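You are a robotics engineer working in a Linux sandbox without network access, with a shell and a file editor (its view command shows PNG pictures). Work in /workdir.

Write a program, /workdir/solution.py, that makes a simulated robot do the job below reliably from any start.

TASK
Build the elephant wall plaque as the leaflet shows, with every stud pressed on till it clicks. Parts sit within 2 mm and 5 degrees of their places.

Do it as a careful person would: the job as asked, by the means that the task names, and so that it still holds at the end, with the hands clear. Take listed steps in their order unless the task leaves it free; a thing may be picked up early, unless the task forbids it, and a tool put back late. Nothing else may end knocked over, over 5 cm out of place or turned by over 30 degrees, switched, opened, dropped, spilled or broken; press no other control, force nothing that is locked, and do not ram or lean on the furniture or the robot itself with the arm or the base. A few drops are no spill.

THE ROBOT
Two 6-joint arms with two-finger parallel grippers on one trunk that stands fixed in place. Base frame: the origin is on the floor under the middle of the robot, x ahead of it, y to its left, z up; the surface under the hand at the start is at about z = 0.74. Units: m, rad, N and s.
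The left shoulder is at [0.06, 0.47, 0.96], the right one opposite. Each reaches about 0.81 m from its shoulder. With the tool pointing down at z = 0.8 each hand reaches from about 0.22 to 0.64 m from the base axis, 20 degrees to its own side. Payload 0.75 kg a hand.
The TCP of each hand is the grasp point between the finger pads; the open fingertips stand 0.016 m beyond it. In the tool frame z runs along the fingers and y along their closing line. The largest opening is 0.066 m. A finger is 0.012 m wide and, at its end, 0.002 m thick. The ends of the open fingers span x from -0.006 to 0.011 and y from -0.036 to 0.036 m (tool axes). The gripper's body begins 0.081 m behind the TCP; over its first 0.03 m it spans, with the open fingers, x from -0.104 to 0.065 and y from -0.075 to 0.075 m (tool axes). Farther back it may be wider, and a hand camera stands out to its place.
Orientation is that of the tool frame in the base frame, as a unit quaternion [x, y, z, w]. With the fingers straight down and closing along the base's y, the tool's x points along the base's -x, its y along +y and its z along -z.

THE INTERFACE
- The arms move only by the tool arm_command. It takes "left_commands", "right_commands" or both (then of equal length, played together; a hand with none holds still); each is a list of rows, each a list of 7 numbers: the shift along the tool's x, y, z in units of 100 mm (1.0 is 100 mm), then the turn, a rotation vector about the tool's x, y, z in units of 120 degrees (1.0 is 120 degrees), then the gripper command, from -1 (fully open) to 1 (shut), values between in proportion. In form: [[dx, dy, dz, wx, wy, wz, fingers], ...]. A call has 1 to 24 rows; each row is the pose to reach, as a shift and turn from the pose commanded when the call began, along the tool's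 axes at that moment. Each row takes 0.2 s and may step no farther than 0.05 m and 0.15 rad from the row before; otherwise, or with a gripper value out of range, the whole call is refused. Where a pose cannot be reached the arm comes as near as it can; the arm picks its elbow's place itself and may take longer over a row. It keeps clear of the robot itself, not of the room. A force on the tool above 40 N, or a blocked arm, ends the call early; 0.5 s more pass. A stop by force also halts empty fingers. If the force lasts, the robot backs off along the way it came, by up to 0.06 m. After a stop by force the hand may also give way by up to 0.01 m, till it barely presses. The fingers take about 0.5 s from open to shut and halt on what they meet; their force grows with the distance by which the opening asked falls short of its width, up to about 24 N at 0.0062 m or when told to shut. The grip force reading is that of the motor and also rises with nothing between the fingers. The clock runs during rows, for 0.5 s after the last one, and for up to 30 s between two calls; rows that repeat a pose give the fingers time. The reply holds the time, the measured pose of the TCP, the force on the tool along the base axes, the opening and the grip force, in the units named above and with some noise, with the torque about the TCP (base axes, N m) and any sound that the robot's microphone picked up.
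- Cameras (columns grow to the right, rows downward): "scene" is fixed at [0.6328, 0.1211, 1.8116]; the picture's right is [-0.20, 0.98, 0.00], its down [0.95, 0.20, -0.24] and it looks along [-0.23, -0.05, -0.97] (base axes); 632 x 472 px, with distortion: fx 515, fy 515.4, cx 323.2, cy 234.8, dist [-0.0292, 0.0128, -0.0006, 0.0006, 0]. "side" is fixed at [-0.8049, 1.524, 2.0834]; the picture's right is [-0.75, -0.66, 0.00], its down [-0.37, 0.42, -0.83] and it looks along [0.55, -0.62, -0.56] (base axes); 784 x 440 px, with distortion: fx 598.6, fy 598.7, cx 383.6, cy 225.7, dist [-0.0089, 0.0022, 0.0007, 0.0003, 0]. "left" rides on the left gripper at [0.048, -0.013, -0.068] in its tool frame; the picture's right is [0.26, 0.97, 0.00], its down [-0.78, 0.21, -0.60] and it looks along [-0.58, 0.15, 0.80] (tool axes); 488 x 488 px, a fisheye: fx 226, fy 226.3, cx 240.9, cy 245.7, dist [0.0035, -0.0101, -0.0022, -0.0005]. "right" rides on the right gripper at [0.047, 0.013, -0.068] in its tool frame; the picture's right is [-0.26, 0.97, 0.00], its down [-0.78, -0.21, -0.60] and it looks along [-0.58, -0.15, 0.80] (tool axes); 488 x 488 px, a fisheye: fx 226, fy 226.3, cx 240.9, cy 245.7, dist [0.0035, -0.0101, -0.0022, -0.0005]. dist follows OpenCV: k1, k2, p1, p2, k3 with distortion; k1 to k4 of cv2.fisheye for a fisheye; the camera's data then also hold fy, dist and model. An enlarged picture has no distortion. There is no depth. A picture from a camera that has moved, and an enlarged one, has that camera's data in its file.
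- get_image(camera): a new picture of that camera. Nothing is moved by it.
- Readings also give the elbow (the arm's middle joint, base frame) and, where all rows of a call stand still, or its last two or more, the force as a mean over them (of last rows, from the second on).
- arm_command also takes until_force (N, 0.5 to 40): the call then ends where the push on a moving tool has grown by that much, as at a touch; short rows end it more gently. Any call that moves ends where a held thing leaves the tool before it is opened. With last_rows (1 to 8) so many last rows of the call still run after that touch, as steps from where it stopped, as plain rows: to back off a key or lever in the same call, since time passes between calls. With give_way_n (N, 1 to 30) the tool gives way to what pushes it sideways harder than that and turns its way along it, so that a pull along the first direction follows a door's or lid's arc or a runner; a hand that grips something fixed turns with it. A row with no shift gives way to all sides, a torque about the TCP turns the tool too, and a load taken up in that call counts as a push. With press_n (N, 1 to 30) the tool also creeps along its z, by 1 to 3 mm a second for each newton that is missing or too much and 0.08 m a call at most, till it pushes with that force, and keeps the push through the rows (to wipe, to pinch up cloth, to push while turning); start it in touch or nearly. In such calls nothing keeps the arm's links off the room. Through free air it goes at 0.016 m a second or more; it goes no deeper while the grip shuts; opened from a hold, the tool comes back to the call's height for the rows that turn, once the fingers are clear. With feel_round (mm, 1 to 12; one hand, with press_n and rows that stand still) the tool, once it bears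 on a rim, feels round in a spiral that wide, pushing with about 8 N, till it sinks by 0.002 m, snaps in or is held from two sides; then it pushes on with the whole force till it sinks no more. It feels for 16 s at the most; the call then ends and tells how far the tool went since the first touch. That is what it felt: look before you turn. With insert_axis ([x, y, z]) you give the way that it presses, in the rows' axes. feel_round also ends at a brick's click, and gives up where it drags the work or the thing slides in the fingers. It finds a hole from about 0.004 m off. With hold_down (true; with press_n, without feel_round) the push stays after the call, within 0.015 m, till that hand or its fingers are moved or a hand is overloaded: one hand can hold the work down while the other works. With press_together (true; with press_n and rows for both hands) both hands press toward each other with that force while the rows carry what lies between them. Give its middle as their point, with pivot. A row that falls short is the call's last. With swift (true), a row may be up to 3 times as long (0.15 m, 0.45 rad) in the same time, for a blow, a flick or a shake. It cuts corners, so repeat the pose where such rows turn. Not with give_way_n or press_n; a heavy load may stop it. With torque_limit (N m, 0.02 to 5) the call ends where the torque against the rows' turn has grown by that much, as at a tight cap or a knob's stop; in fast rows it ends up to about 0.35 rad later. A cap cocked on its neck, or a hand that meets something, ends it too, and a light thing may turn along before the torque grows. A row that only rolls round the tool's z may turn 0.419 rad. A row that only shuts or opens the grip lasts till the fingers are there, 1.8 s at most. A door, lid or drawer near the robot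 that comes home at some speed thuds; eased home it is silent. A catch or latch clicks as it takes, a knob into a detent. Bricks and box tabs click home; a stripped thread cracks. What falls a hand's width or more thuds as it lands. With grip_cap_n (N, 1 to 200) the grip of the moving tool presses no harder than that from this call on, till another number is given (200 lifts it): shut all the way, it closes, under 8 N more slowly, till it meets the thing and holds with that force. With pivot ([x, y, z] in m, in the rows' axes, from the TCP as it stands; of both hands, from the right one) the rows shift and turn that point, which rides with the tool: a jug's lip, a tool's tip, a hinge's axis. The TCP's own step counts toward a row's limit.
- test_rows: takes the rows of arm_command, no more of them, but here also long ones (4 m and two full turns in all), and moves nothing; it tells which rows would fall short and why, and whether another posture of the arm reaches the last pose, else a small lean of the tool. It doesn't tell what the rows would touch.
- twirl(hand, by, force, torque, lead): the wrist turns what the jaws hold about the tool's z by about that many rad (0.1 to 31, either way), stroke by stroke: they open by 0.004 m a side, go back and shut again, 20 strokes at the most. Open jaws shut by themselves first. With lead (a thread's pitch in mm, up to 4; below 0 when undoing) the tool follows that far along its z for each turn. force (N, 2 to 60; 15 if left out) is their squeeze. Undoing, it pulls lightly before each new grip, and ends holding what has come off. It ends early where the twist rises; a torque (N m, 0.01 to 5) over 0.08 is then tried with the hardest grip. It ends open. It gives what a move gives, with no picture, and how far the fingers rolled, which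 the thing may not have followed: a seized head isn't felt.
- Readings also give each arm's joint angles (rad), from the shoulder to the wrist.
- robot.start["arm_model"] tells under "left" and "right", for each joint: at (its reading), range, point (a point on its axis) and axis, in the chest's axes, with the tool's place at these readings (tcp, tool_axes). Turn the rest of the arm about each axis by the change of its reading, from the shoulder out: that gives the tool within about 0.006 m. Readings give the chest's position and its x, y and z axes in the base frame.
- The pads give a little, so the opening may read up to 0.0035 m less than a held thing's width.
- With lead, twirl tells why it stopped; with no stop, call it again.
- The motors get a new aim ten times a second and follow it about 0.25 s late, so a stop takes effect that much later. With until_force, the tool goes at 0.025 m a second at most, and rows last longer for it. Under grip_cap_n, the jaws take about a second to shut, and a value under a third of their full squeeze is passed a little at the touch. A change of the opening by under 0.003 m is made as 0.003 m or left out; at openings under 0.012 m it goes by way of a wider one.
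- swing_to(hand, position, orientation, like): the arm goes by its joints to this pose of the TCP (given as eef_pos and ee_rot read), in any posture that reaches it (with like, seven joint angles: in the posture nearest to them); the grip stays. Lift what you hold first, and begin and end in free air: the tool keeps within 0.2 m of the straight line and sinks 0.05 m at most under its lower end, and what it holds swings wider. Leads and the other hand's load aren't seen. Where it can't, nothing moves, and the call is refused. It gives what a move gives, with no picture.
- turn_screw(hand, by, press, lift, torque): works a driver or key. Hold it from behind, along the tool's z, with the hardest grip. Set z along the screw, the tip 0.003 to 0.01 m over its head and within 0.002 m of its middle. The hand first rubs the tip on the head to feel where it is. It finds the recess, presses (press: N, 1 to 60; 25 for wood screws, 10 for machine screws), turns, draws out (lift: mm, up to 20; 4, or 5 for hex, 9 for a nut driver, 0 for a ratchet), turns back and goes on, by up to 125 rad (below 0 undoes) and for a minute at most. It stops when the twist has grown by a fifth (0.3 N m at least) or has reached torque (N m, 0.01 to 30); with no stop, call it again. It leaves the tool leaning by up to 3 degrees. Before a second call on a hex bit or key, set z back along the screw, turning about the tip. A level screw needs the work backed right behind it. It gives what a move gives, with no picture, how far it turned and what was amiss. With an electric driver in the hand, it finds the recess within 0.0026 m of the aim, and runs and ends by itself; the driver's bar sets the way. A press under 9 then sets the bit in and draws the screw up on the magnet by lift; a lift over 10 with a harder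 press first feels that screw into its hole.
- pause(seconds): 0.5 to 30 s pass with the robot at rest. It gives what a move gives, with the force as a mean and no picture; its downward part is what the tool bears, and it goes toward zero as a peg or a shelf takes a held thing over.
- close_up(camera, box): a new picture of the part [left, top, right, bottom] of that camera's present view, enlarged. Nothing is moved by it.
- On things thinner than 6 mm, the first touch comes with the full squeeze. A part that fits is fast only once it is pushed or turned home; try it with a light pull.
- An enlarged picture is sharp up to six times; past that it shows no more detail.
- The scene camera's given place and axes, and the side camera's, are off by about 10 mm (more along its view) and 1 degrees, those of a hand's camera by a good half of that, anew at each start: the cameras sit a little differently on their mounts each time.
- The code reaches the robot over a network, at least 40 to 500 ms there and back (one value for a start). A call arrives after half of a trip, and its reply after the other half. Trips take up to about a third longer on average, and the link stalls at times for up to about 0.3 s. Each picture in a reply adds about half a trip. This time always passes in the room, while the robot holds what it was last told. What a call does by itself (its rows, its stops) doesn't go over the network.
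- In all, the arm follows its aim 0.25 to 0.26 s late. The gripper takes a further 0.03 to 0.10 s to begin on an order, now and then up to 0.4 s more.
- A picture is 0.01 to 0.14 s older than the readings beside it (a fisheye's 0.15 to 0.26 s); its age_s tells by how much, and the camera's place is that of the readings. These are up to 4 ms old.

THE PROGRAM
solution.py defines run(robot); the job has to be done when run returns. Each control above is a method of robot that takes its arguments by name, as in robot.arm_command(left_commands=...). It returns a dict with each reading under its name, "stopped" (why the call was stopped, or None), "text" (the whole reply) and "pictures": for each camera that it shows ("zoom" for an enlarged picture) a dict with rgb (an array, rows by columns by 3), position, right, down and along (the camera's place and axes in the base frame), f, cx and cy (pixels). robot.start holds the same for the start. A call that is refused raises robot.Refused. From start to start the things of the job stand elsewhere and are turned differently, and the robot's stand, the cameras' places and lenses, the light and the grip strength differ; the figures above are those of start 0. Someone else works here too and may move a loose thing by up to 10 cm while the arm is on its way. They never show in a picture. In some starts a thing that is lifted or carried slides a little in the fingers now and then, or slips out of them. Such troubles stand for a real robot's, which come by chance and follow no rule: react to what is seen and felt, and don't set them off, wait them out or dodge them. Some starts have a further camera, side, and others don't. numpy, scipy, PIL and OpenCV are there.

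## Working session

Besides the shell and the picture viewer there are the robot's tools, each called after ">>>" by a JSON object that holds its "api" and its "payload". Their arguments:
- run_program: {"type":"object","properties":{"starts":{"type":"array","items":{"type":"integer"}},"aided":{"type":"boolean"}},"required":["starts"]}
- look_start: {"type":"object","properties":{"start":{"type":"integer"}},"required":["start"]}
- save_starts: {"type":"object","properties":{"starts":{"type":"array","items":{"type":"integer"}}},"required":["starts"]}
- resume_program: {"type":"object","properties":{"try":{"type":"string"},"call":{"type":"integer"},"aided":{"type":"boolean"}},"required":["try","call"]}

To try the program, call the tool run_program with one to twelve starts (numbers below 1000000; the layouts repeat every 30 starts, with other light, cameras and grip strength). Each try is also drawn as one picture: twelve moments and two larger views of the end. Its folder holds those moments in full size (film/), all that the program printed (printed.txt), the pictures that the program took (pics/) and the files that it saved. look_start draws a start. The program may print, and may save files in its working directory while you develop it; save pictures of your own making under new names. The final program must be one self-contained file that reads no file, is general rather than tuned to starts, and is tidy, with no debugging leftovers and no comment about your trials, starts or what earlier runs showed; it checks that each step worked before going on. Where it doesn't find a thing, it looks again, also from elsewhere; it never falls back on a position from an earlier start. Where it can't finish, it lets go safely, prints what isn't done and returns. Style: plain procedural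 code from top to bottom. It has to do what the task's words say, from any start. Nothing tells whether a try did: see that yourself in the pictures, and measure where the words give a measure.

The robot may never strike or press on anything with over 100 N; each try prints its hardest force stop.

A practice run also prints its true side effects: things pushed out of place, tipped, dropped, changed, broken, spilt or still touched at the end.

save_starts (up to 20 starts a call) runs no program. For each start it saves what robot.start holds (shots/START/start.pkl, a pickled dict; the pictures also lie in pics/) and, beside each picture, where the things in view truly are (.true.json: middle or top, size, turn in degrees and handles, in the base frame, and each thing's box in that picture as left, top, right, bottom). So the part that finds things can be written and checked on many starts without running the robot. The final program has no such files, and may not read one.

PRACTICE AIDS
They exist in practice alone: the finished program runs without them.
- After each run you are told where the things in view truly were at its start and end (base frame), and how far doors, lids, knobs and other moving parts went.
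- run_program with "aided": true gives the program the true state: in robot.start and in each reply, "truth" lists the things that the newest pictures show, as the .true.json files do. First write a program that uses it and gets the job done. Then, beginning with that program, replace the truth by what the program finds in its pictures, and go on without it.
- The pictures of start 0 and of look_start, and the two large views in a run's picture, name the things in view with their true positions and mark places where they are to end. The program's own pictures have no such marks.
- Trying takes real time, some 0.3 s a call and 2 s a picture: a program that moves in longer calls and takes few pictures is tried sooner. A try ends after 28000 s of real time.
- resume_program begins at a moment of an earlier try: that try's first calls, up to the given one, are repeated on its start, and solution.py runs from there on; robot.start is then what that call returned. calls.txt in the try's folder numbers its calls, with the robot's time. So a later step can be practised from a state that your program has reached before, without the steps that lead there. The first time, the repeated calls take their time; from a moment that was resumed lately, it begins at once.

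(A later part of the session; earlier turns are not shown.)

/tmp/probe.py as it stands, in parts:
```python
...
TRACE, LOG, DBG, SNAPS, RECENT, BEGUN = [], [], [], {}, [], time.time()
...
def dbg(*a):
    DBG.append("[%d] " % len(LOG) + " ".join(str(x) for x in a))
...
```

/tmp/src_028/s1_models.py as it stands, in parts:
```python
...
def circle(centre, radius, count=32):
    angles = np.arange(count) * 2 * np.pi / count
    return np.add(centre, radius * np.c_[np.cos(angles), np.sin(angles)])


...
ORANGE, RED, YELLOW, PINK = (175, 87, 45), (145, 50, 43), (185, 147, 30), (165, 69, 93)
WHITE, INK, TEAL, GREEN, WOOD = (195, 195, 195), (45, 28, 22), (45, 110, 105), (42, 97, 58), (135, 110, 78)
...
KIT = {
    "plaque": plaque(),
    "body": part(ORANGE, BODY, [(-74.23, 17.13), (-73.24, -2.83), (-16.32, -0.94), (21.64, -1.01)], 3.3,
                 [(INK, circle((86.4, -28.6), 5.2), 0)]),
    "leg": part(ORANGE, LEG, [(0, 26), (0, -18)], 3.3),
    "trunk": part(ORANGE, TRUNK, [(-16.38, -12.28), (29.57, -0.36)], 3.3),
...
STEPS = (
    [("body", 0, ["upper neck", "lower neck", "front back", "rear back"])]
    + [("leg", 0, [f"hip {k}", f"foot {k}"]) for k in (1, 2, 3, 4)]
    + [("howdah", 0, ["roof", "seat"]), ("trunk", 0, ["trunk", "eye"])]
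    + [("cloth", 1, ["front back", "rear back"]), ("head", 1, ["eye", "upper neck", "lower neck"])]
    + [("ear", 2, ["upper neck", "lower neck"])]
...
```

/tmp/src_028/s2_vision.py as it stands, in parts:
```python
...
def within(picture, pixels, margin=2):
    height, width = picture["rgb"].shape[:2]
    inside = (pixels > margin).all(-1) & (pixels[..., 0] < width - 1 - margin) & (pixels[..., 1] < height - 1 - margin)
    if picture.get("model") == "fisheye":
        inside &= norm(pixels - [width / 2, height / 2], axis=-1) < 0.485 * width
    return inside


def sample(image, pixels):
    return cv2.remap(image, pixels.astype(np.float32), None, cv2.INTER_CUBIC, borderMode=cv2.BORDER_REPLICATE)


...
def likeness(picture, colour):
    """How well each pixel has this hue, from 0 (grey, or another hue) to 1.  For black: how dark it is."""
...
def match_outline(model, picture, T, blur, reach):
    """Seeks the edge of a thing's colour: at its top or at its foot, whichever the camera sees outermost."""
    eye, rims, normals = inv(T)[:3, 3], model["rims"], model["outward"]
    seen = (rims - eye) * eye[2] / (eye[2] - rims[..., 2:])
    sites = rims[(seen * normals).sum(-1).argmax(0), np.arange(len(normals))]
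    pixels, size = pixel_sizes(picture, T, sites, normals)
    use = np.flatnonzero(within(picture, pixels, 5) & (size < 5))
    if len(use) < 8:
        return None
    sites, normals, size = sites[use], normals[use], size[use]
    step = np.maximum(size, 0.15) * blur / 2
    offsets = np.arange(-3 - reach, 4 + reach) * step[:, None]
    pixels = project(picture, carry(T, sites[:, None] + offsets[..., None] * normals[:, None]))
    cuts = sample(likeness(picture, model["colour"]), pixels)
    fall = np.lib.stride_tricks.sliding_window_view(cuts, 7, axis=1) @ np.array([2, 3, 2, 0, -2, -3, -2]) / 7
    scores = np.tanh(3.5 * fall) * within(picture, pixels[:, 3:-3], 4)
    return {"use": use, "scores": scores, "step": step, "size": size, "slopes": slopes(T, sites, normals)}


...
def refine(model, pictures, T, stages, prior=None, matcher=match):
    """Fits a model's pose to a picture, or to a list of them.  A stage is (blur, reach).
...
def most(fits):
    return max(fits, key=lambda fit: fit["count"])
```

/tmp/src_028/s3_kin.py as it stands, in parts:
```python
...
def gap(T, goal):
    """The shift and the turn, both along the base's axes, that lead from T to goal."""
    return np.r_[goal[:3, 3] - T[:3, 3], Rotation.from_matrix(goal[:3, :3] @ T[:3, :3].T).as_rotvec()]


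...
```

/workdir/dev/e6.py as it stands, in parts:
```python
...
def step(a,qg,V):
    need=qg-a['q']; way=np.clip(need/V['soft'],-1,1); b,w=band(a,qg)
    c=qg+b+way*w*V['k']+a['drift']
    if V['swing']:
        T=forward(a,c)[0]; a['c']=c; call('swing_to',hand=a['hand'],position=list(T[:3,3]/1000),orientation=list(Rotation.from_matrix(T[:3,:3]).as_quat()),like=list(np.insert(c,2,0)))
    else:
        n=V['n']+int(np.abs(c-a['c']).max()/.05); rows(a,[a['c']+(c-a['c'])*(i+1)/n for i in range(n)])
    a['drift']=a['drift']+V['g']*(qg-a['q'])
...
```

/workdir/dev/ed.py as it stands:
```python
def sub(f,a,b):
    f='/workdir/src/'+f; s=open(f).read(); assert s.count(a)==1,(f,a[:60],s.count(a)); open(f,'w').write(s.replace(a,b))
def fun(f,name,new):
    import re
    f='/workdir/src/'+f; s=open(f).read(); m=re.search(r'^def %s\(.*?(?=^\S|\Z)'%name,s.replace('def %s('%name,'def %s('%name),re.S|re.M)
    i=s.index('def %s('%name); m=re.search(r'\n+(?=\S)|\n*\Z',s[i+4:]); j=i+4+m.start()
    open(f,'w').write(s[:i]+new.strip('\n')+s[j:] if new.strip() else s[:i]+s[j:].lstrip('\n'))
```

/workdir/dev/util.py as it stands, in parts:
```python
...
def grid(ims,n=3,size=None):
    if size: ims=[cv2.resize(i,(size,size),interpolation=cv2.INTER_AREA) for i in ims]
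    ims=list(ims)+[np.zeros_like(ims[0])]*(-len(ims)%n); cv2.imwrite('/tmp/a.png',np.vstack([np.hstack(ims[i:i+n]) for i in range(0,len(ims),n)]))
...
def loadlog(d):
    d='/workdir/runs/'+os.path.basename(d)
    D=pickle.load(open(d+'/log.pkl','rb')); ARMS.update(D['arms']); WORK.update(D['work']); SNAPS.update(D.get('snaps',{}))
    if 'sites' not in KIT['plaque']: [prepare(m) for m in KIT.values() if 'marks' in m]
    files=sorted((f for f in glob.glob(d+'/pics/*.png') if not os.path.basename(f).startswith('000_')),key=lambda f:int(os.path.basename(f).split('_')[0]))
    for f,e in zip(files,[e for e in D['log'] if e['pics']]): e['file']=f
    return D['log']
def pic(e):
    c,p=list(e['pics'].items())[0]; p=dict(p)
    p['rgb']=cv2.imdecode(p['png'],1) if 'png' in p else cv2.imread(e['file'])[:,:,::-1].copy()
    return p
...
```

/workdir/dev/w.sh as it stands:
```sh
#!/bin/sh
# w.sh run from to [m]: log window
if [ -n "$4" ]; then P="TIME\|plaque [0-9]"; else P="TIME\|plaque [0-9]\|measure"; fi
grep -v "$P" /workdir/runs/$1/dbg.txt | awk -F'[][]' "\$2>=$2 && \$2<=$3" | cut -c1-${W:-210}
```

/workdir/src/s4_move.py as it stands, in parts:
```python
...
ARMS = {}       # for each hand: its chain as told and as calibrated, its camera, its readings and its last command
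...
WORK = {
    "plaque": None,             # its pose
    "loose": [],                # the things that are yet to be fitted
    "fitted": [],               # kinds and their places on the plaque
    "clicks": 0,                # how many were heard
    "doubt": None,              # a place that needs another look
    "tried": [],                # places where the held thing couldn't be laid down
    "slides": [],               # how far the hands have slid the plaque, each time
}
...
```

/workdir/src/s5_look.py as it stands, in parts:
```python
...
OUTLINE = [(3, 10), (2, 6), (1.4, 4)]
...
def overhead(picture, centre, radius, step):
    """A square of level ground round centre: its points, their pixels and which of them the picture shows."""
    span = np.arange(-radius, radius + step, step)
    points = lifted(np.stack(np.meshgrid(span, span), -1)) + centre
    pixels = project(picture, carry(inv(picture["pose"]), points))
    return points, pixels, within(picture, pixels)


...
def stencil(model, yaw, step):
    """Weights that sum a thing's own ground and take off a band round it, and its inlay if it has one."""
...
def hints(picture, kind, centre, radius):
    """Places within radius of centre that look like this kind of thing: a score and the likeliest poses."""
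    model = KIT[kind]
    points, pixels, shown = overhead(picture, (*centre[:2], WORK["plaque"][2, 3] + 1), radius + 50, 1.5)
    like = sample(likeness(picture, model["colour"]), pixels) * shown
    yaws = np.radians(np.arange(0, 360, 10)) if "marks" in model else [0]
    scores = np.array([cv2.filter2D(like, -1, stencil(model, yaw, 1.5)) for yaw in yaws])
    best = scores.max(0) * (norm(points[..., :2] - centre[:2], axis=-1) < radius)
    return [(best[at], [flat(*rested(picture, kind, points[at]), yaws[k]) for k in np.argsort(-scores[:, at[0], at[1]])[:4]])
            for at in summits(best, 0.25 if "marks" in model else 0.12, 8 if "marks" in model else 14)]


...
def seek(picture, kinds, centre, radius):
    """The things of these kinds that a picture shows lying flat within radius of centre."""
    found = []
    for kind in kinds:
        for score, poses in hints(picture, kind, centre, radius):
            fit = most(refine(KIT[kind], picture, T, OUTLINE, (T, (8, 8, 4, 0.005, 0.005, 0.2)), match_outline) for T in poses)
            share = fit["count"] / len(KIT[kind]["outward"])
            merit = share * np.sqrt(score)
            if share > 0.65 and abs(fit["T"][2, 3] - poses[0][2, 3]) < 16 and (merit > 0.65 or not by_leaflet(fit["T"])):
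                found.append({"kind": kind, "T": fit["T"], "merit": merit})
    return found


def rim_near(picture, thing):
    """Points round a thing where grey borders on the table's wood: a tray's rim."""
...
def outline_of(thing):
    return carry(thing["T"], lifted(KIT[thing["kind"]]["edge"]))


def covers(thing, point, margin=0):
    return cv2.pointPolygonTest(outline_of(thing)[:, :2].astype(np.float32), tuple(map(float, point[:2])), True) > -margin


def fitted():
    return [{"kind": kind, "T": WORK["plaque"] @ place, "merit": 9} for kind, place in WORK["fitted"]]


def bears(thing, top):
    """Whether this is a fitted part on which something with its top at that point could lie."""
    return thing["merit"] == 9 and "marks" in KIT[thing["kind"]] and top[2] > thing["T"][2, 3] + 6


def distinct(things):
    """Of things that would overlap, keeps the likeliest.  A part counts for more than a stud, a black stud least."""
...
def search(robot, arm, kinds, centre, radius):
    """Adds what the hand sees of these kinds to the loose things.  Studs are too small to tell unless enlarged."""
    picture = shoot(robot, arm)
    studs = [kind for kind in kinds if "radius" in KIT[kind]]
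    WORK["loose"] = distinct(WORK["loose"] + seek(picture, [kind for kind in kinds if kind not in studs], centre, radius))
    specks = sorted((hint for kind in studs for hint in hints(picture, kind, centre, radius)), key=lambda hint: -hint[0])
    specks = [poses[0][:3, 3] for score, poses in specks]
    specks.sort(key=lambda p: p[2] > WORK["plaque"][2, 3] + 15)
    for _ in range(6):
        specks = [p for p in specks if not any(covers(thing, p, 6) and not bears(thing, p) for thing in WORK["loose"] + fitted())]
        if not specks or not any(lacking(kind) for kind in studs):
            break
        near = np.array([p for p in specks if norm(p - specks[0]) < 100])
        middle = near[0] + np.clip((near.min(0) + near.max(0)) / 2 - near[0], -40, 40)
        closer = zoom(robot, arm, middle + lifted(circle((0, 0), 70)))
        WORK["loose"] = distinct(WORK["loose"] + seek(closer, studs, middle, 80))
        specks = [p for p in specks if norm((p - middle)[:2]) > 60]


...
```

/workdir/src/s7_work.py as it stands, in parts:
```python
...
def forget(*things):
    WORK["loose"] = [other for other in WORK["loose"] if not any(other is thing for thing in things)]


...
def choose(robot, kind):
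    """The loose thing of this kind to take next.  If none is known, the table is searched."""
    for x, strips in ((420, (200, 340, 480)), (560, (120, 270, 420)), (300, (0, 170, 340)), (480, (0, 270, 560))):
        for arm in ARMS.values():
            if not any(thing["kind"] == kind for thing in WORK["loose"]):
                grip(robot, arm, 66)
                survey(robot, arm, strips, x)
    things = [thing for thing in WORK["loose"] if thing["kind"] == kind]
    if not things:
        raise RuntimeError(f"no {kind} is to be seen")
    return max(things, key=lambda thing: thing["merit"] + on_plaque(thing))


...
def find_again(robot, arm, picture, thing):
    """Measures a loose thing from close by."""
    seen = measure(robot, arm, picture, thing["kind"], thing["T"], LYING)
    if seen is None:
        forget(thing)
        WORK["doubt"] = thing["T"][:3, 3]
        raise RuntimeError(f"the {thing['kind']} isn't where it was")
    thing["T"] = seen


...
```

```bash
cd /workdir; cat dev/util.py; cat dev/show.py; ls runs/029_start4/pics | head -20; grep -h "survey" runs/024_start4/dbg.txt | head -8 | cut -c1-150
```

```text
import json,pickle,sys,os,time,glob
import numpy as np
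for f in sorted(glob.glob('/workdir/src/s[0-9]*.py'))+['/workdir/dev/dbg.py']: exec(compile(open(f).read(),f,'exec'))
np.set_printoptions(precision=2, suppress=True, linewidth=200)
def deg6(T):
    v=untwist(T); v[3:]=np.degrees(v[3:]); return v
def overlay(p,items,scale=1):
    im=cv2.resize(p['rgb'][:,:,::-1],None,fx=scale,fy=scale,interpolation=cv2.INTER_CUBIC)
    for model,fit in items:
        T=inv(p['pose'])@fit['T']
        if 'sites' in model and not fit.get('outline'): S=model['sites']
        else:
            eye,rims,n=inv(T)[:3,3],model['rims'],model['outward']; S=rims[(((rims-eye)*eye[2]/(eye[2]-rims[...,2:]))*n).sum(-1).argmax(0),np.arange(len(n))]
        uv=(project(p,carry(T,S))+.5)*scale-.5; g=np.zeros(len(uv),bool); g[[i for i in fit.get('good',[]) if i<len(g)]]=True
        for q,ok in zip(uv,g): cv2.circle(im,tuple(np.round(q*16).astype(int)),12,(0,255,0) if ok else (255,0,0),-1,cv2.LINE_AA,4)
    return im
def grid(ims,n=3,size=None):
    if size: ims=[cv2.resize(i,(size,size),interpolation=cv2.INTER_AREA) for i in ims]
    ims=list(ims)+[np.zeros_like(ims[0])]*(-len(ims)%n); cv2.imwrite('/tmp/a.png',np.vstack([np.hstack(ims[i:i+n]) for i in range(0,len(ims),n)]))
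def last(k=1): return sorted(glob.glob('/workdir/runs/*'))[-k]
def truth(s):
    th={}
    for f in glob.glob(f'/workdir/shots/{s}/pics/*.true.json'):
        for t in json.load(open(f))['things']: th[(t['name'],tuple(t['centre']))]=t
    return list(th.values())
def loadlog(d):
    d='/workdir/runs/'+os.path.basename(d)
    D=pickle.load(open(d+'/log.pkl','rb')); ARMS.update(D['arms']); WORK.update(D['work']); SNAPS.update(D.get('snaps',{}))
    if 'sites' not in KIT['plaque']: [prepare(m) for m in KIT.values() if 'marks' in m]
    files=sorted((f for f in glob.glob(d+'/pics/*.png') if not os.path.basename(f).startswith('000_')),key=lambda f:int(os.path.basename(f).split('_')[0]))
    for f,e in zip(files,[e for e in D['log'] if e['pics']]): e['file']=f
    return D['log']
def pic(e):
    c,p=list(e['pics'].items())[0]; p=dict(p)
    p['rgb']=cv2.imdecode(p['png'],1) if 'png' in p else cv2.imread(e['file'])[:,:,::-1].copy()
    return p
def plot(series,title='',w=260,h=220):
    im=np.full((h,w,3),255,np.uint8); P=np.vstack([np.c_[x,y] for x,y,c in series]); lo,hi=P.min(0),P.max(0); sp=np.maximum(hi-lo,1e-9)
    f=lambda p:np.round((p-lo)/sp*[w-20,-(h-40)]+[10,h-20]).astype(int)
    z=f(np.zeros(2)); cv2.line(im,(0,z[1]),(w,z[1]),(200,200,200)); cv2.line(im,(z[0],0),(z[0],h),(200,200,200))
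    for x,y,c in series:
        for p in f(np.c_[x,y]): cv2.circle(im,tuple(map(int,p)),1,c,-1)
    cv2.putText(im,'%s y %.3g..%.3g'%(title,lo[1],hi[1]),(2,12),0,.4,(0,0,0)); cv2.putText(im,'x %.3g..%.3g'%(lo[0],hi[0]),(2,h-5),0,.4,(0,0,0)); cv2.rectangle(im,(0,0),(w-1,h-1),(0,0,0))
    return im
from util import *
# show.py run calls [n]: pictures of these calls (a-b,c,...) with fits
S=int(os.environ.get("S",400)); ims=[]
args=sys.argv[1:]; n=int(args.pop()) if len(args)%2 else 3
for run,calls in zip(args[::2],args[1::2]):
    L=loadlog(run); want=[i for c in calls.split(',') for i in range(int(c.split('-')[0]),int(c.split('-')[-1])+1)]
    for i in want:
        e=L[i-1] if i<=len(L) else None
        if e and e['pics']:
            p=pic(e); items=[]
            if 'fit' in p and not os.environ.get('RAW'): items=[(KIT[p['fit'][0]],p['fit'][1])]
            im=overlay(p,items); im=cv2.resize(im,(S,S),interpolation=cv2.INTER_AREA); cv2.putText(im,str(i),(5,20),0,.7,(0,255,255),2); ims.append(im)
grid(ims,n)
000_left.json
000_left.png
000_right.json
000_right.png
000_scene.json
000_scene.png
000_side.json
000_side.png
005_left.json
005_left.png
008_left.json
008_left.png
010_left.json
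010_left.png
013_left.json
013_left.png
017_left.json
017_left.png
019_left.json
019_left.png
[29] survey left 200 ear0.81 hea0.78
[36] survey left 340 ear0.81 tru0.79 hea0.78 bod0.75
[43] survey left 480 ear0.81 tru0.79 hea0.78 bod0.75
[68] survey right 200 how0.81 ear0.81 tru0.79 hea0.78 bod0.75 leg0.72 leg0.71 leg0.56 yel0.79 yel0.74 mir0.67 yel0.64 mir0.57 mir0.48
[73] survey right 340 how0.81 ear0.81 tru0.79 hea0.78 bod0.75 leg0.73 leg0.72 leg0.72 leg0.72 yel0.79 yel0.74 yel0.74 mir0.67 mir0.67 yel0.64 mir0.56 
[75] survey right 480 how0.81 ear0.81 tru0.79 hea0.78 bod0.75 leg0.73 leg0.72 leg0.72 leg0.72 yel0.79 yel0.74 yel0.74 mir0.67 mir0.67 yel0.64 mir0.56 
```

```bash
cd /workdir/dev; cat > t_.py <<'EOF'
from util import *
L=loadlog("029_start4"); ims=[]
for i in (557,559,573,575,577,604,606):
    e=L[i-1]
    while not e['pics'] or 'left' not in e['pics']: i-=1; e=L[i-1]
    p=pic(e); WORK["plaque"]=e["plaque"]
    centre=(p["pose"]@inv(ARMS["left"]["camera"]))[:3,3]
    out=[]
    H=hints(p,"cloth",centre,380)
    for score,poses in H:
        fit = most(refine(KIT["cloth"], p, T, OUTLINE, (T, (8, 8, 4, 0.005, 0.005, 0.2)), match_outline) for T in poses)
        out.append("%.2f %s %.2f dz%.0f"%(score,poses[0][:2,3].round(),fit["count"]/len(KIT["cloth"]["outward"]),fit["T"][2,3]-poses[0][2,3]))
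    print(i,centre.round(),out)
    pts,px,shown=overhead(p,(676,385,750),70,0.7)
    ims.append(sample(p["rgb"],px)[...,::-1]); ims.append(np.repeat((255*sample(likeness(p,YELLOW),px)).clip(0,255).astype(np.uint8)[...,None],3,2))
grid(ims,6)
EOF
python t_.py
```

```text
557 [420. 308. 940.] ['0.30 [644. 405.] 0.47 dz-0', '0.28 [407. 381.] 0.28 dz0', '0.27 [430. 209.] 0.36 dz1']
559 [422. 447. 940.] ['0.32 [644. 408.] 0.45 dz-0', '0.30 [407. 381.] 0.38 dz0', '0.29 [431. 218.] 0.46 dz2']
573 [552. 230. 940.] ['0.36 [653. 393.] 0.43 dz1', '0.29 [433. 200.] 0.38 dz1']
575 [560. 380. 940.] ['0.37 [650. 407.] 0.31 dz-1', '0.30 [407. 382.] 0.44 dz1']
577 [560. 528. 938.] ['0.29 [649. 410.] 0.51 dz-0']
604 [480. 109. 940.] ['0.28 [435. 198.] 0.35 dz0']
606 [479. 380. 940.] ['0.30 [646. 406.] 0.32 dz-0', '0.29 [406. 381.] 0.34 dz1', '0.29 [434. 213.] 0.34 dz1']
```

View /tmp/a.png

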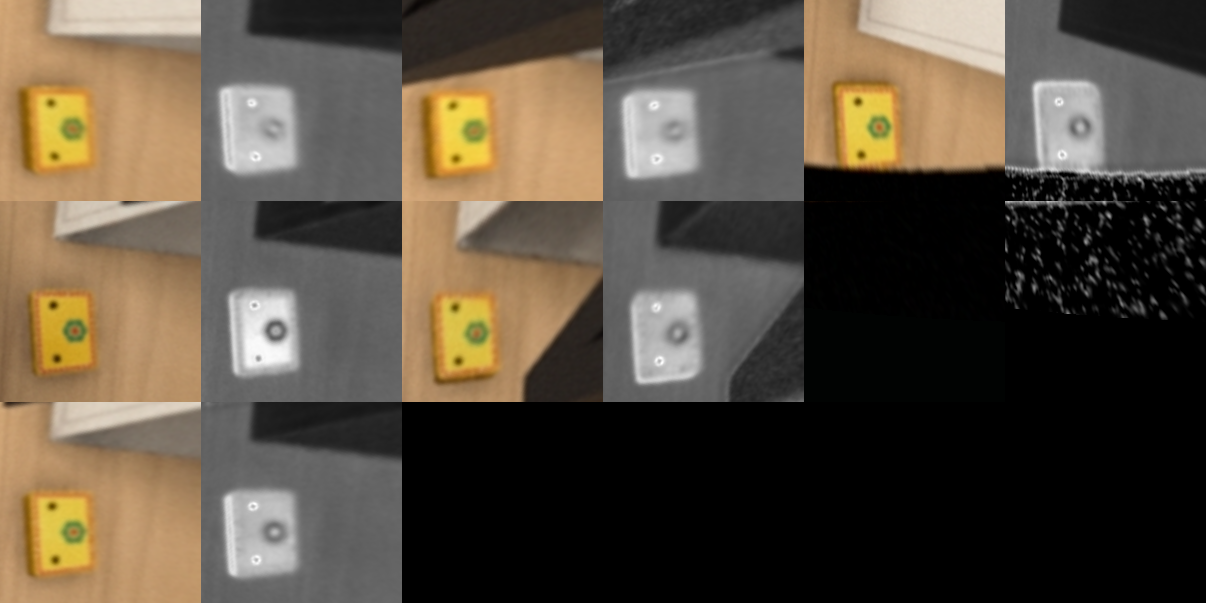

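```bash
cd /workdir/dev; cat > v1.py <<'EOF'
from util import *
import re
# v1.py runs: re-runs seek on the first survey's pictures, and lists what isn't a known thing / the shares of known ones
NAMES={"elephant body":"body","elephant trunk":"trunk","red howdah":"howdah","elephant head":"head","saddle cloth":"cloth","elephant ear":"ear","elephant leg":"leg"}
tot={}
for run in sys.argv[1:]:
    L=loadlog(run); WORK["fitted"]=[]
    txt=open(f"/workdir/runs/{run}/dbg.txt").read()
    first=min(SNAPS) if SNAPS else 100
    ends=[int(m) for m in re.findall(r"\[(\d+)\] survey",txt) if int(m)<=first]
    known=[]
    for k in sorted(SNAPS):
        for t in pickle.loads(SNAPS[k])[1]["loose"]:
            if not any(o["kind"]==t["kind"] and norm(o["T"][:2,3]-t["T"][:2,3])<15 for o in known): known.append(t)
    SNAPS.clear()
    found=[]
    for end in ends:
        i=end
        while True:
            e=L[i-1]; p=pic(e); WORK["plaque"]=e["plaque"]
            if e["name"]=="close_up":
                o,d=p["pose"][:3,3],p["pose"][:3,2]; c=o+d*(WORK["plaque"][2,3]-o[2])/d[2]
                found+=seek(p,[k for k in KIT if "stud" in k],c,80)
            else:
                c=(p["pose"]@inv(ARMS[e["args"]["camera"]]["camera"]))[:3,3]
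                found+=seek(p,[k for k in KIT if "marks" in KIT[k] and k!="plaque"],c,380); break
            i-=1
    D=distinct(found)
    isk=lambda t:any(o["kind"]==t["kind"] and norm(o["T"][:2,3]-t["T"][:2,3])<15 for o in known)
    print(run,"raw known",sum(map(isk,found)),"raw other",sum(not isk(t) for t in found),"| kept",sum(map(isk,D)),"of",len(known),"extra:",["%s%.2f%s"%(t["kind"][:3],t["merit"],t["T"][:2,3].round()) for t in D if not isk(t)],flush=True)
EOF
R="029_start4 029_start6 029_start16 029_start18 029_start9 029_start2 029_start10 029_start11 024_start5 024_start7 024_start8 024_start17 023_start1 023_start3 023_start13 028_start14 028_start19"
rm -rf /tmp/old; mkdir /tmp/old; cp -r ../src /tmp/old/src; sed 's#/workdir/src#/tmp/old/src#' util.py > /tmp/old/util.py; cp v1.py /tmp/old/
cat > e_.py <<'EOF'
from ed import *
sub("s2_vision.py", '''    fall = np.lib.stride_tricks.sliding_window_view(cuts, 7, axis=1) @ np.array([2, 3, 2, 0, -2, -3, -2]) / 7
    scores = np.tanh(3.5 * fall) * within(picture, pixels[:, 3:-3], 4)''',
'''    cuts = np.lib.stride_tricks.sliding_window_view(cuts, 7, axis=1)
    inner, outer = cuts[..., :3] @ np.array([2, 3, 2]) / 7, cuts[..., 4:] @ np.array([2, 3, 2]) / 7
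    scores = np.tanh(3.5 * (inner - outer) / np.maximum(1 - outer, 0.55)) * within(picture, pixels[:, 3:-3], 4)''')
sub("s5_look.py", '''    scores = np.array([cv2.filter2D(like, -1, stencil(model, yaw, 1.5)) for yaw in yaws])
    best = scores.max(0) * (norm''', '''    scores = np.array([cv2.filter2D(like, -1, stencil(model, yaw, 1.5)) for yaw in yaws])
    ground = cv2.medianBlur((255 * like.clip(0, 0.45)).astype(np.uint8), 71) / 255
    best = scores.max(0) / (1 - ground) * (norm''')
EOF
python e_.py; (cd /tmp/old; OMP_NUM_THREADS=1 python v1.py $R > /tmp/old.txt 2>&1 &) ; time OMP_NUM_THREADS=1 python v1.py $R > /tmp/new.txt 2>&1; sleep 5; cat /tmp/old.txt; echo; cat /tmp/new.txt
```

```text
029_start4 raw known 27 raw other 0 | kept 12 of 19 extra: []
029_start6 raw known 19 raw other 2 | kept 10 of 20 extra: ['bla0.37[421.  79.]']
029_start16 raw known 21 raw other 1 | kept 12 of 21 extra: []
029_start18 raw known 22 raw other 1 | kept 12 of 20 extra: []
029_start9 raw known 17 raw other 1 | kept 9 of 21 extra: []
029_start2 raw known 19 raw other 3 | kept 10 of 20 extra: ['bla0.37[408.  21.]', 'bla0.32[ 411. -156.]']
029_start10 raw known 18 raw other 1 | kept 10 of 20 extra: []
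029_start11 raw known 23 raw other 1 | kept 14 of 20 extra: []
024_start5 raw known 19 raw other 1 | kept 10 of 20 extra: []
024_start7 raw known 20 raw other 0 | kept 10 of 20 extra: []
024_start8 raw known 20 raw other 0 | kept 10 of 20 extra: []
024_start17 raw known 28 raw other 0 | kept 13 of 20 extra: []
023_start1 raw known 18 raw other 0 | kept 10 of 20 extra: []
023_start3 raw known 19 raw other 0 | kept 10 of 20 extra: []
023_start13 raw known 18 raw other 0 | kept 11 of 21 extra: []
028_start14 raw known 2 raw other 10 | kept 2 of 3 extra: ['tru0.87[343. 538.]', 'ear0.85[446. 451.]', 'how0.84[ 460. -108.]', 'hea0.77[344. 414.]', 'clo0.56[583. 418.]']
028_start19 raw known 4 raw other 11 | kept 3 of 3 extra: ['ear0.88[437. 394.]', 'tru0.87[321. 503.]', 'hea0.83[310. 378.]', 'how0.79[ 463. -160.]', 'clo0.61[536. 415.]']

029_start4 raw known 24 raw other 2 | kept 12 of 19 extra: ['clo0.71[650. 406.]']
029_start6 raw known 19 raw other 2 | kept 10 of 20 extra: ['bla0.37[421.  79.]']
029_start16 raw known 20 raw other 1 | kept 13 of 21 extra: []
029_start18 raw known 21 raw other 1 | kept 12 of 20 extra: []
029_start9 raw known 14 raw other 1 | kept 6 of 21 extra: []
029_start2 raw known 18 raw other 3 | kept 10 of 20 extra: ['bla0.36[408.  21.]']
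029_start10 raw known 19 raw other 1 | kept 11 of 20 extra: []
029_start11 raw known 21 raw other 1 | kept 14 of 20 extra: []
024_start5 raw known 18 raw other 3 | kept 10 of 20 extra: []
024_start7 raw known 21 raw other 0 | kept 10 of 20 extra: []
024_start8 raw known 17 raw other 1 | kept 10 of 20 extra: []
024_start17 raw known 27 raw other 0 | kept 14 of 20 extra: []
023_start1 raw known 17 raw other 0 | kept 10 of 20 extra: []
023_start3 raw known 19 raw other 0 | kept 10 of 20 extra: []
023_start13 raw known 19 raw other 0 | kept 11 of 21 extra: []
028_start14 raw known 2 raw other 11 | kept 2 of 3 extra: ['ear0.91[446. 451.]', 'clo0.85[584. 418.]', 'how0.85[ 461. -108.]', 'hea0.83[343. 414.]', 'tru0.82[342. 538.]', 'leg0.44[174. 512.]']
028_start19 raw known 5 raw other 12 | kept 3 of 3 extra: ['ear0.93[438. 392.]', 'hea0.88[308. 377.]', 'tru0.88[319. 503.]', 'how0.86[ 463. -161.]', 'clo0.82[536. 411.]']
real	5m48.389s
user	5m42.218s
sys	0m3.841s
```

```bash
cd /workdir/dev; grep -n "inner, outer\|ground = cv2" ../src/*.py; python - <<'EOF'
from util import *
L=loadlog("029_start6")
for i in range(60,80):
    e=L[i-1]
    if e["pics"]:
        p=pic(e); print(i,e["name"],p["rgb"].shape,"f %.0f cx %.0f cy %.0f"%(p["f"],p["cx"],p["cy"]),os.path.basename(e["file"]),"pose" in p)
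EOF
grep "survey" ../runs/029_start6/dbg.txt | head -8 | cut -c1-170; grep "survey" ../runs/029_start9/dbg.txt | head -8 | cut -c1-170
```

```text
../src/s2_vision.py:137:    inner, outer = cuts[..., :3] @ np.array([2, 3, 2]) / 7, cuts[..., 4:] @ np.array([2, 3, 2]) / 7
../src/s5_look.py:202:    ground = cv2.medianBlur((255 * like.clip(0, 0.45)).astype(np.uint8), 71) / 255
61 get_image (488, 488, 3) f 226 cx 241 cy 246 076_right.png True
63 get_image (488, 488, 3) f 226 cx 241 cy 246 079_right.png True
65 get_image (488, 488, 3) f 226 cx 241 cy 246 082_right.png True
66 close_up (488, 488, 3) f 114 cx 244 cy 244 083_zoom.png True
67 close_up (488, 488, 3) f 428 cx 234 cy 601 084_zoom.png True
68 close_up (488, 488, 3) f 770 cx 626 cy 331 085_zoom.png True
69 close_up (488, 488, 3) f 671 cx -115 cy 406 086_zoom.png True
70 close_up (488, 488, 3) f 263 cx -76 cy 564 087_zoom.png True
71 close_up (488, 488, 3) f 772 cx 841 cy 106 088_zoom.png True
73 get_image (488, 488, 3) f 226 cx 241 cy 246 090_right.png True
74 close_up (488, 488, 3) f 318 cx 300 cy 608 091_zoom.png True
77 get_image (488, 488, 3) f 226 cx 241 cy 246 095_left.png True
78 close_up (488, 488, 3) f 375 cx 238 cy 418 096_zoom.png True
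[30] survey left 200 ear0.84 hea0.81
[38] survey left 340 tru0.85 ear0.84 hea0.81 bod0.80 clo0.78
[45] survey left 480 tru0.85 ear0.84 hea0.81 bod0.80 clo0.78
[71] survey right 200 tru0.85 ear0.84 how0.82 leg0.81 hea0.81 bod0.80 clo0.78 leg0.75 yel0.82 yel0.81 yel0.74 mir0.65 mir0.63 mir0.45 mir0.38
[74] survey right 340 leg0.86 tru0.85 ear0.84 how0.82 hea0.81 bod0.80 clo0.78 leg0.78 leg0.75 leg0.74 yel0.82 yel0.81 yel0.79 yel0.74 mir0.67 mir0.65 mir0.63 mir0.45 bla0
[30] survey left 200 ear0.78 hea0.62 clo0.39
[38] survey left 340 tru0.87 ear0.78 hea0.62 clo0.39
[46] survey left 480 tru0.87 ear0.78 hea0.62 clo0.39
[73] survey right 200 tru0.87 how0.83 ear0.78 leg0.72 hea0.62 yel0.65 yel0.60 clo0.39 mir0.59 mir0.39 mir0.38 mir0.34 yel0.34
[80] survey right 340 tru0.87 how0.83 leg0.78 ear0.78 leg0.78 leg0.78 hea0.62 yel0.76 yel0.69 yel0.65 mir0.62 mir0.59 clo0.39 mir0.59 mir0.56 yel0.54 mir0.53 bla0.60
[82] survey right 480 tru0.87 how0.83 leg0.78 ear0.78 leg0.78 leg0.78 leg0.77 hea0.62 yel0.76 yel0.69 yel0.65 mir0.62 mir0.59 clo0.39 mir0.59 mir0.56 yel0.54 mir0.53 bla0
[86] survey left 200 tru0.87 how0.83 leg0.78 ear0.78 leg0.78 leg0.78 leg0.77 hea0.62 yel0.76 yel0.69 yel0.65 mir0.62 mir0.59 clo0.39 mir0.59 mir0.56 yel0.54 mir0.53 bla0.
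[88] survey left 340 tru0.87 how0.83 leg0.78 ear0.78 leg0.78 leg0.78 leg0.77 hea0.62 yel0.76 yel0.69 yel0.65 mir0.62 mir0.59 clo0.39 mir0.59 mir0.56 yel0.54 mir0.53 bla0.
```

```bash
cd /workdir/dev; python - <<'EOF'
s=open("v1.py").read()
s=s.replace('o,d=p["pose"][:3,3],p["pose"][:3,2];','o,d=p["pose"][:3,3],p["pose"][:3,:3]@[(244-p["cx"])/p["f"],(244-p["cy"])/p["f"],1];')
open("v1.py","w").write(s)
EOF
cp v1.py /tmp/old/; cat > e_.py <<'EOF'
from ed import *
sub("s2_vision.py", '''    cuts = np.lib.stride_tricks.sliding_window_view(cuts, 7, axis=1)
    inner, outer = cuts[..., :3] @ np.array([2, 3, 2]) / 7, cuts[..., 4:] @ np.array([2, 3, 2]) / 7
    scores = np.tanh(3.5 * (inner - outer) / np.maximum(1 - outer, 0.55)) * within(picture, pixels[:, 3:-3], 4)''',
'''    fall = np.lib.stride_tricks.sliding_window_view(cuts, 7, axis=1) @ np.array([2, 3, 2, 0, -2, -3, -2]) / 7
    ground = cuts.min(1, keepdims=True).clip(0, 0.45)
    scores = np.tanh(3.5 * fall / (1 - ground)) * within(picture, pixels[:, 3:-3], 4)''')
EOF
python e_.py
R="029_start4 029_start6 029_start16 029_start18 029_start9 029_start2 029_start10 029_start11 024_start5 024_start7 024_start8 024_start17 023_start1 023_start3 023_start13"
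(cd /tmp/old; OMP_NUM_THREADS=1 python v1.py $R > /tmp/old.txt 2>&1 &) ; time OMP_NUM_THREADS=1 timeout 550 python v1.py $R > /tmp/new.txt 2>&1; sleep 5; cat /tmp/old.txt; echo; cat /tmp/new.txt
```

```text
029_start4 raw known 33 raw other 2 | kept 17 of 19 extra: []
029_start6 raw known 28 raw other 2 | kept 19 of 20 extra: ['bla0.36[421.  78.]']
029_start16 raw known 27 raw other 2 | kept 16 of 21 extra: []
029_start18 raw known 34 raw other 2 | kept 18 of 20 extra: []
029_start9 raw known 21 raw other 1 | kept 13 of 21 extra: []
029_start2 raw known 22 raw other 2 | kept 13 of 20 extra: ['bla0.37[407.  21.]']
029_start10 raw known 20 raw other 1 | kept 11 of 20 extra: []
029_start11 raw known 31 raw other 1 | kept 19 of 20 extra: []
024_start5 raw known 32 raw other 1 | kept 17 of 20 extra: []
024_start7 raw known 23 raw other 0 | kept 13 of 20 extra: []
024_start8 raw known 29 raw other 0 | kept 19 of 20 extra: []
024_start17 raw known 39 raw other 0 | kept 19 of 20 extra: []
023_start1 raw known 23 raw other 0 | kept 15 of 20 extra: []
023_start3 raw known 21 raw other 1 | kept 12 of 20 extra: []
023_start13 raw known 28 raw other 2 | kept 17 of 21 extra: []

029_start4 raw known 32 raw other 4 | kept 17 of 19 extra: ['clo0.71[650. 406.]']
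029_start6 raw known 29 raw other 2 | kept 19 of 20 extra: ['bla0.36[421.  78.]']
029_start16 raw known 29 raw other 2 | kept 18 of 21 extra: []
029_start18 raw known 35 raw other 3 | kept 18 of 20 extra: []
029_start9 raw known 23 raw other 2 | kept 13 of 21 extra: ['bod0.55[194. 513.]']
029_start2 raw known 22 raw other 2 | kept 13 of 20 extra: ['bla0.37[407.  21.]']
029_start10 raw known 20 raw other 2 | kept 11 of 20 extra: ['bla0.29[308. 149.]']
029_start11 raw known 31 raw other 1 | kept 19 of 20 extra: []
024_start5 raw known 32 raw other 2 | kept 17 of 20 extra: []
024_start7 raw known 24 raw other 1 | kept 13 of 20 extra: []
024_start8 raw known 29 raw other 0 | kept 19 of 20 extra: []
024_start17 raw known 40 raw other 0 | kept 19 of 20 extra: []
023_start1 raw known 24 raw other 1 | kept 16 of 20 extra: ['bla0.34[ 486. -162.]']
023_start3 raw known 21 raw other 2 | kept 12 of 20 extra: []
023_start13 raw known 29 raw other 3 | kept 17 of 21 extra: ['bla0.29[379. 249.]']
real	5m19.393s
user	5m13.515s
sys	0m3.552s
```

```bash
cd /workdir/dev; cat > e_.py <<'EOF'
from ed import *
sub("s4_move.py", '''    "slides": [], ''', '''    "missed": [],               # things that a close look didn't bear out
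    "slides": [], ''')
sub("s5_look.py", '''            merit = share * np.sqrt(score)
''', '''            misses = sum(other["kind"] == kind and norm(gap(other["T"], fit["T"])[:2]) < 15 for other in WORK["missed"])
            merit = share * np.sqrt(score) / 2 ** misses
''')
fun("s5_look.py", "lacking", '''def known(kind):
    """How many loose things of this kind have been seen well."""
    return sum(thing["kind"] == kind and thing["merit"] > 0.32 for thing in WORK["loose"])


def lacking(kind):
    return known(kind) < [step[0] for step in STEPS[len(WORK["fitted"]):]].count(kind)
''')
sub("s7_work.py", '''            if not any(thing["kind"] == kind for thing in WORK["loose"]):
                grip''', '''            if not known(kind):
                grip''')
sub("s7_work.py", '''        forget(thing)
        WORK["doubt"] = thing["T"][:3, 3]
        raise RuntimeError(f"the {thing['kind']} isn't where it was")''', '''        forget(thing)
        WORK["missed"].append(thing)
        WORK["doubt"] = thing["T"][:3, 3]
        raise RuntimeError(f"the {thing['kind']} isn't where it was")''')
sub("s5_look.py", '''if not any(covers(thing, p, 6) and not bears(thing, p) for thing in WORK["loose"] + fitted())]''',
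 '''if not any(covers(thing, p, 6) and not bears(thing, p) for thing in WORK["loose"] + fitted())]''')
EOF
python e_.py; cd ..; grep -n "TROUBLE\|PLAN howdah" runs/029_start18/dbg.txt | cut -c1-150; grep -ho "bla0\.[0-9]*" runs/02[349]*/dbg.txt | sort | uniq -c | awk '{printf "%s ", $2}'
```

```text
136:[462] PLAN howdah right 4.3 -25.0 [-29.3  88.   10.   -0.   -0.  -90. ] at [  0. -18.] 90
141:[477] TROUBLE the fingers have missed the howdah
143:[483] PLAN howdah right 4.9 -25.0 [-14.7  88.   10.   -0.   -0.  -90. ] at [  0. -27.] 90
147:[495] TROUBLE the fingers don't get down beside the howdah
150:[501] PLAN howdah right 5.2 -25.0 [-29.3  88.   10.   -0.   -0.  -90. ] at [ 0. -7.] 90
155:[512] TROUBLE the fingers have missed the howdah
157:[518] PLAN howdah right 5.4 -25.0 [ -29.3   73.3   10.    -0.    -0.  -120. ] at [ -4. -17.] 58
161:[527] TROUBLE the fingers don't get down beside the howdah
163:[533] PLAN howdah right 5.7 -25.0 [-29.3  73.3  10.    0.    0.  150. ] at [-0. -9.] 144
167:[546] TROUBLE the fingers don't get down beside the howdah
170:[554] PLAN howdah right 5.9 -17.0 [-29.3  73.3  10.    0.    0.  120. ] at [ 4. -1.] 177
179:[582] PLAN howdah left 0.5 0.0 final at [ -0. -10.] -90
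441:[1215] TROUBLE the mirror stud isn't where it was
465:[1289] TROUBLE the mirror stud isn't where it was
bla0.60 bla0.69 bla0.70 bla0.71 bla0.72 bla0.74 bla0.76 bla0.84 bla0.86 bla0.87 bla0.88 bla0.89 bla0.90 bla0.91 
```

```bash
cd /workdir; W=260 sh dev/w.sh 029_start18 462 582; cd dev; S=300 RAW=1 python show.py 029_start18 464-468,485-489,503-507,520-524 5
```

```text
[462] CHECK leg [ 0.2  -0.21] [0.26 0.58]
[462] PLAN howdah right 4.3 -25.0 [-29.3  88.   10.   -0.   -0.  -90. ] at [  0. -18.] 90
[475] sink s516 19.3/2.4/3 12.6/1.2/2 6.1/0.6/3 0.9/0.6/3 -2.7/1.5/3
[476] picked howdah left -2.7 width 50.2/45.6
[477] TROUBLE the fingers have missed the howdah
[483] look round [ 594.41 -171.99  753.52] tru0.84 ear0.84 hea0.78 how0.72 clo0.67 yel0.75 yel0.73 yel0.73 mir0.66 mir0.63 mir0.60 mir0.49 mir0.49 yel0.46 bla0.90
[483] PLAN howdah right 4.9 -25.0 [-14.7  88.   10.   -0.   -0.  -90. ] at [  0. -27.] 90
[495] sink s517 16.4/0.5/3 12.3/2.2/3 9.2/1.9/3 8.9/1.9/3 6.3/2.9/2 4.0/1.1/7 4.0/0.3/10
[495] TROUBLE the fingers don't get down beside the howdah
[501] look round [ 595.64 -172.74  753.52] tru0.84 ear0.84 hea0.78 how0.69 clo0.67 yel0.75 yel0.73 yel0.73 mir0.66 mir0.63 mir0.60 mir0.49 mir0.49 yel0.46 bla0.90
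[501] PLAN howdah right 5.2 -25.0 [-29.3  88.   10.   -0.   -0.  -90. ] at [ 0. -7.] 90
[510] sink s532 15.7/0.2/2 12.4/0.9/2 4.2/1.8/3 -0.4/1.8/3
[511] picked howdah left -0.4 width 53.9/49.8
[512] TROUBLE the fingers have missed the howdah
[518] look round [ 595.72 -172.53  753.52] tru0.84 ear0.84 hea0.78 how0.72 clo0.67 yel0.75 yel0.73 yel0.73 mir0.66 mir0.63 mir0.60 mir0.49 mir0.49 yel0.46 bla0.90
[518] PLAN howdah right 5.4 -25.0 [ -29.3   73.3   10.    -0.    -0.  -120. ] at [ -4. -17.] 58
[527] sink s561 17.0/3.3/3 11.5/0.6/2 4.7/2.3/3 3.8/1.5/9
[527] TROUBLE the fingers don't get down beside the howdah
[533] look round [ 596.56 -174.87  753.52] tru0.84 ear0.84 hea0.78 how0.71 clo0.67 yel0.75 yel0.73 yel0.73 mir0.66 mir0.63 mir0.60 mir0.49 mir0.49 yel0.46 bla0.90
[533] PLAN howdah right 5.7 -25.0 [-29.3  73.3  10.    0.    0.  150. ] at [-0. -9.] 144
[546] sink s523 18.4/3.7/3 13.8/3.3/3 11.0/1.0/2 8.1/0.9/2 5.5/1.2/3 3.6/1.1/10
[546] TROUBLE the fingers don't get down beside the howdah
[554] look round [ 596.99 -174.71  753.52] tru0.84 ear0.84 hea0.78 how0.68 clo0.67 yel0.75 yel0.73 yel0.73 mir0.66 mir0.63 mir0.60 mir0.49 mir0.49 yel0.46 bla0.90
[554] PLAN howdah right 5.9 -17.0 [-29.3  73.3  10.    0.    0.  120. ] at [ 4. -1.] 177
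[566] sink s578 16.9/2.1/2 12.6/1.9/3 11.4/1.0/2 6.8/0.4/4 0.5/0.6/3
[567] picked howdah left 0.5 width 50.8/51.9
[579] sink s521 15.0/1.7/3 6.8/1.6/2 4.2/1.3/3 0.2/1.3/5
[582] PLAN howdah left 0.5 0.0 final at [ -0. -10.] -90
```

View /tmp/a.png

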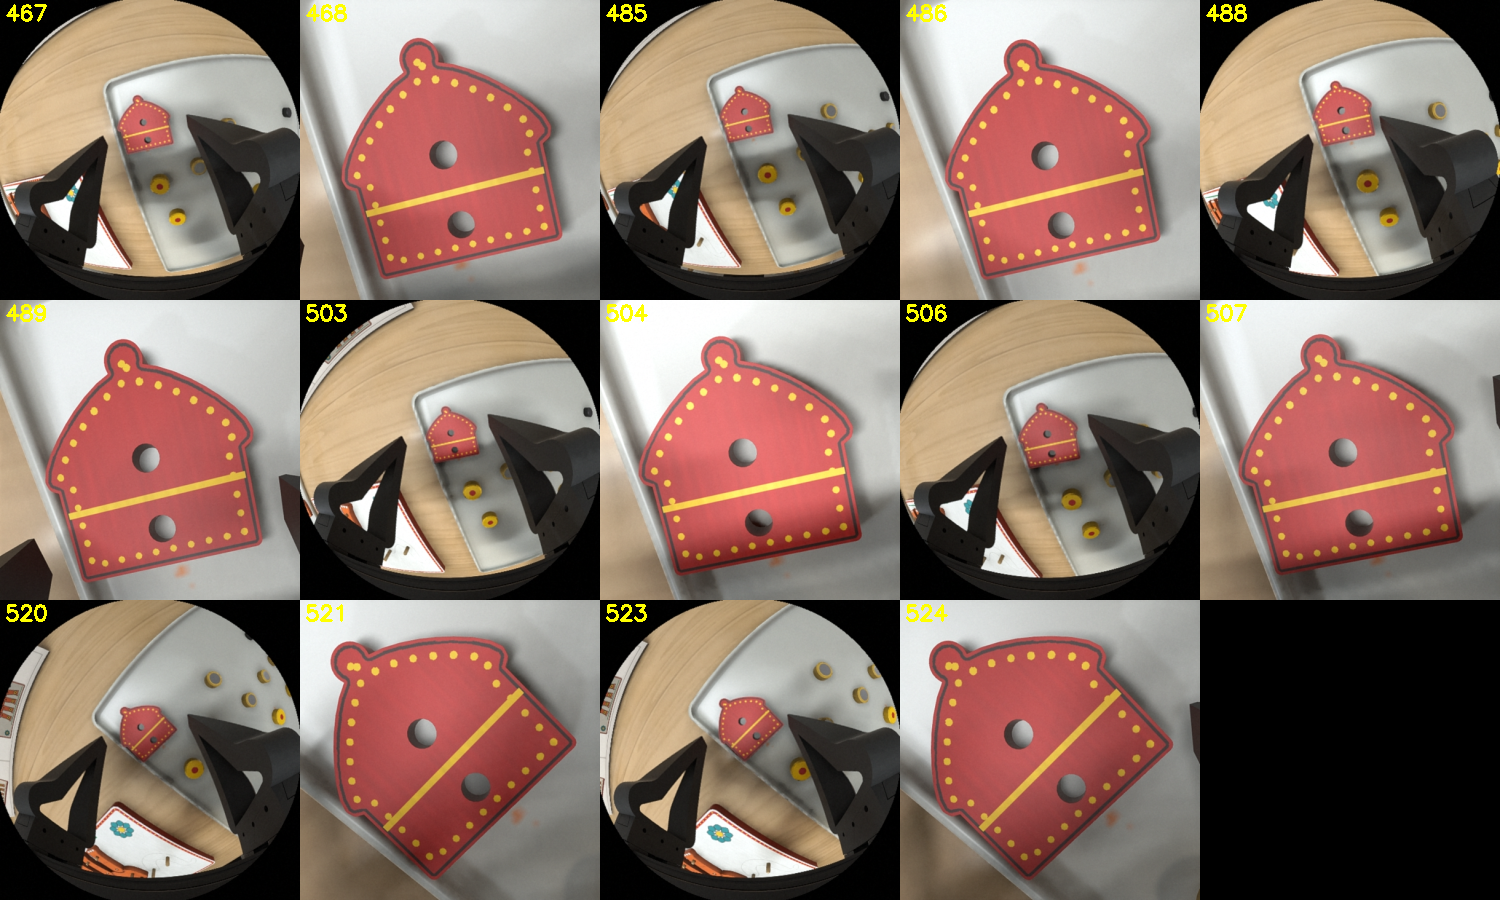

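```bash
cd /workdir/dev; cat > t_.py <<'EOF'
from util import *
L=loadlog("029_start18"); ims=[]
WORK["loose"]=[]
for i in (464,465,485,503,520):
    e=L[i-1]
    if e["name"]!="get_image": print(i,e["name"]); continue
    p=pic(e); WORK["plaque"]=e["plaque"]
    k=i+1
    while "fit" not in list(L[k-1]["pics"].values())[0]: k+=1
    T=list(L[k-1]["pics"].values())[0]["fit"][1]["T"]
    thing={"kind":"howdah","T":T}; WORK["loose"]=[thing]
    R=rim_near(p,thing)
    points, pixels, shown = overhead(p, T[:3, 3], norm(KIT["howdah"]["edge"], axis=1).max() + 40, 0.5)
    im=sample(p["rgb"],pixels)[...,::-1].copy()
    for r in R: cv2.circle(im,tuple(((r-points[0,0])[:2]/0.5).astype(int)),1,(255,0,0),-1)
    for r in outline_of(thing): cv2.circle(im,tuple(((r-points[0,0])[:2]/0.5).astype(int)),1,(0,255,0),-1)
    w=np.repeat((255*sample(likeness(p,WOOD),pixels)).clip(0,255).astype(np.uint8)[...,None],3,2)
    print(i,len(R), min([norm(outline_of(thing)[:,:2]-r[:2],axis=1).min() for r in R],default=None), p["rgb"][100,150], p["rgb"][120,330])
    ims+=[im,w]
grid(ims,4)
EOF
python t_.py
```

```text
464 arm_command
465 arm_command
485 168 3.817166407754113 [194 165 127] [182 183 179]
503 156 3.8219694339750165 [211 181 142] [175 180 175]
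520 169 4.812998636522572 [182 156 121] [140 143 137]
```

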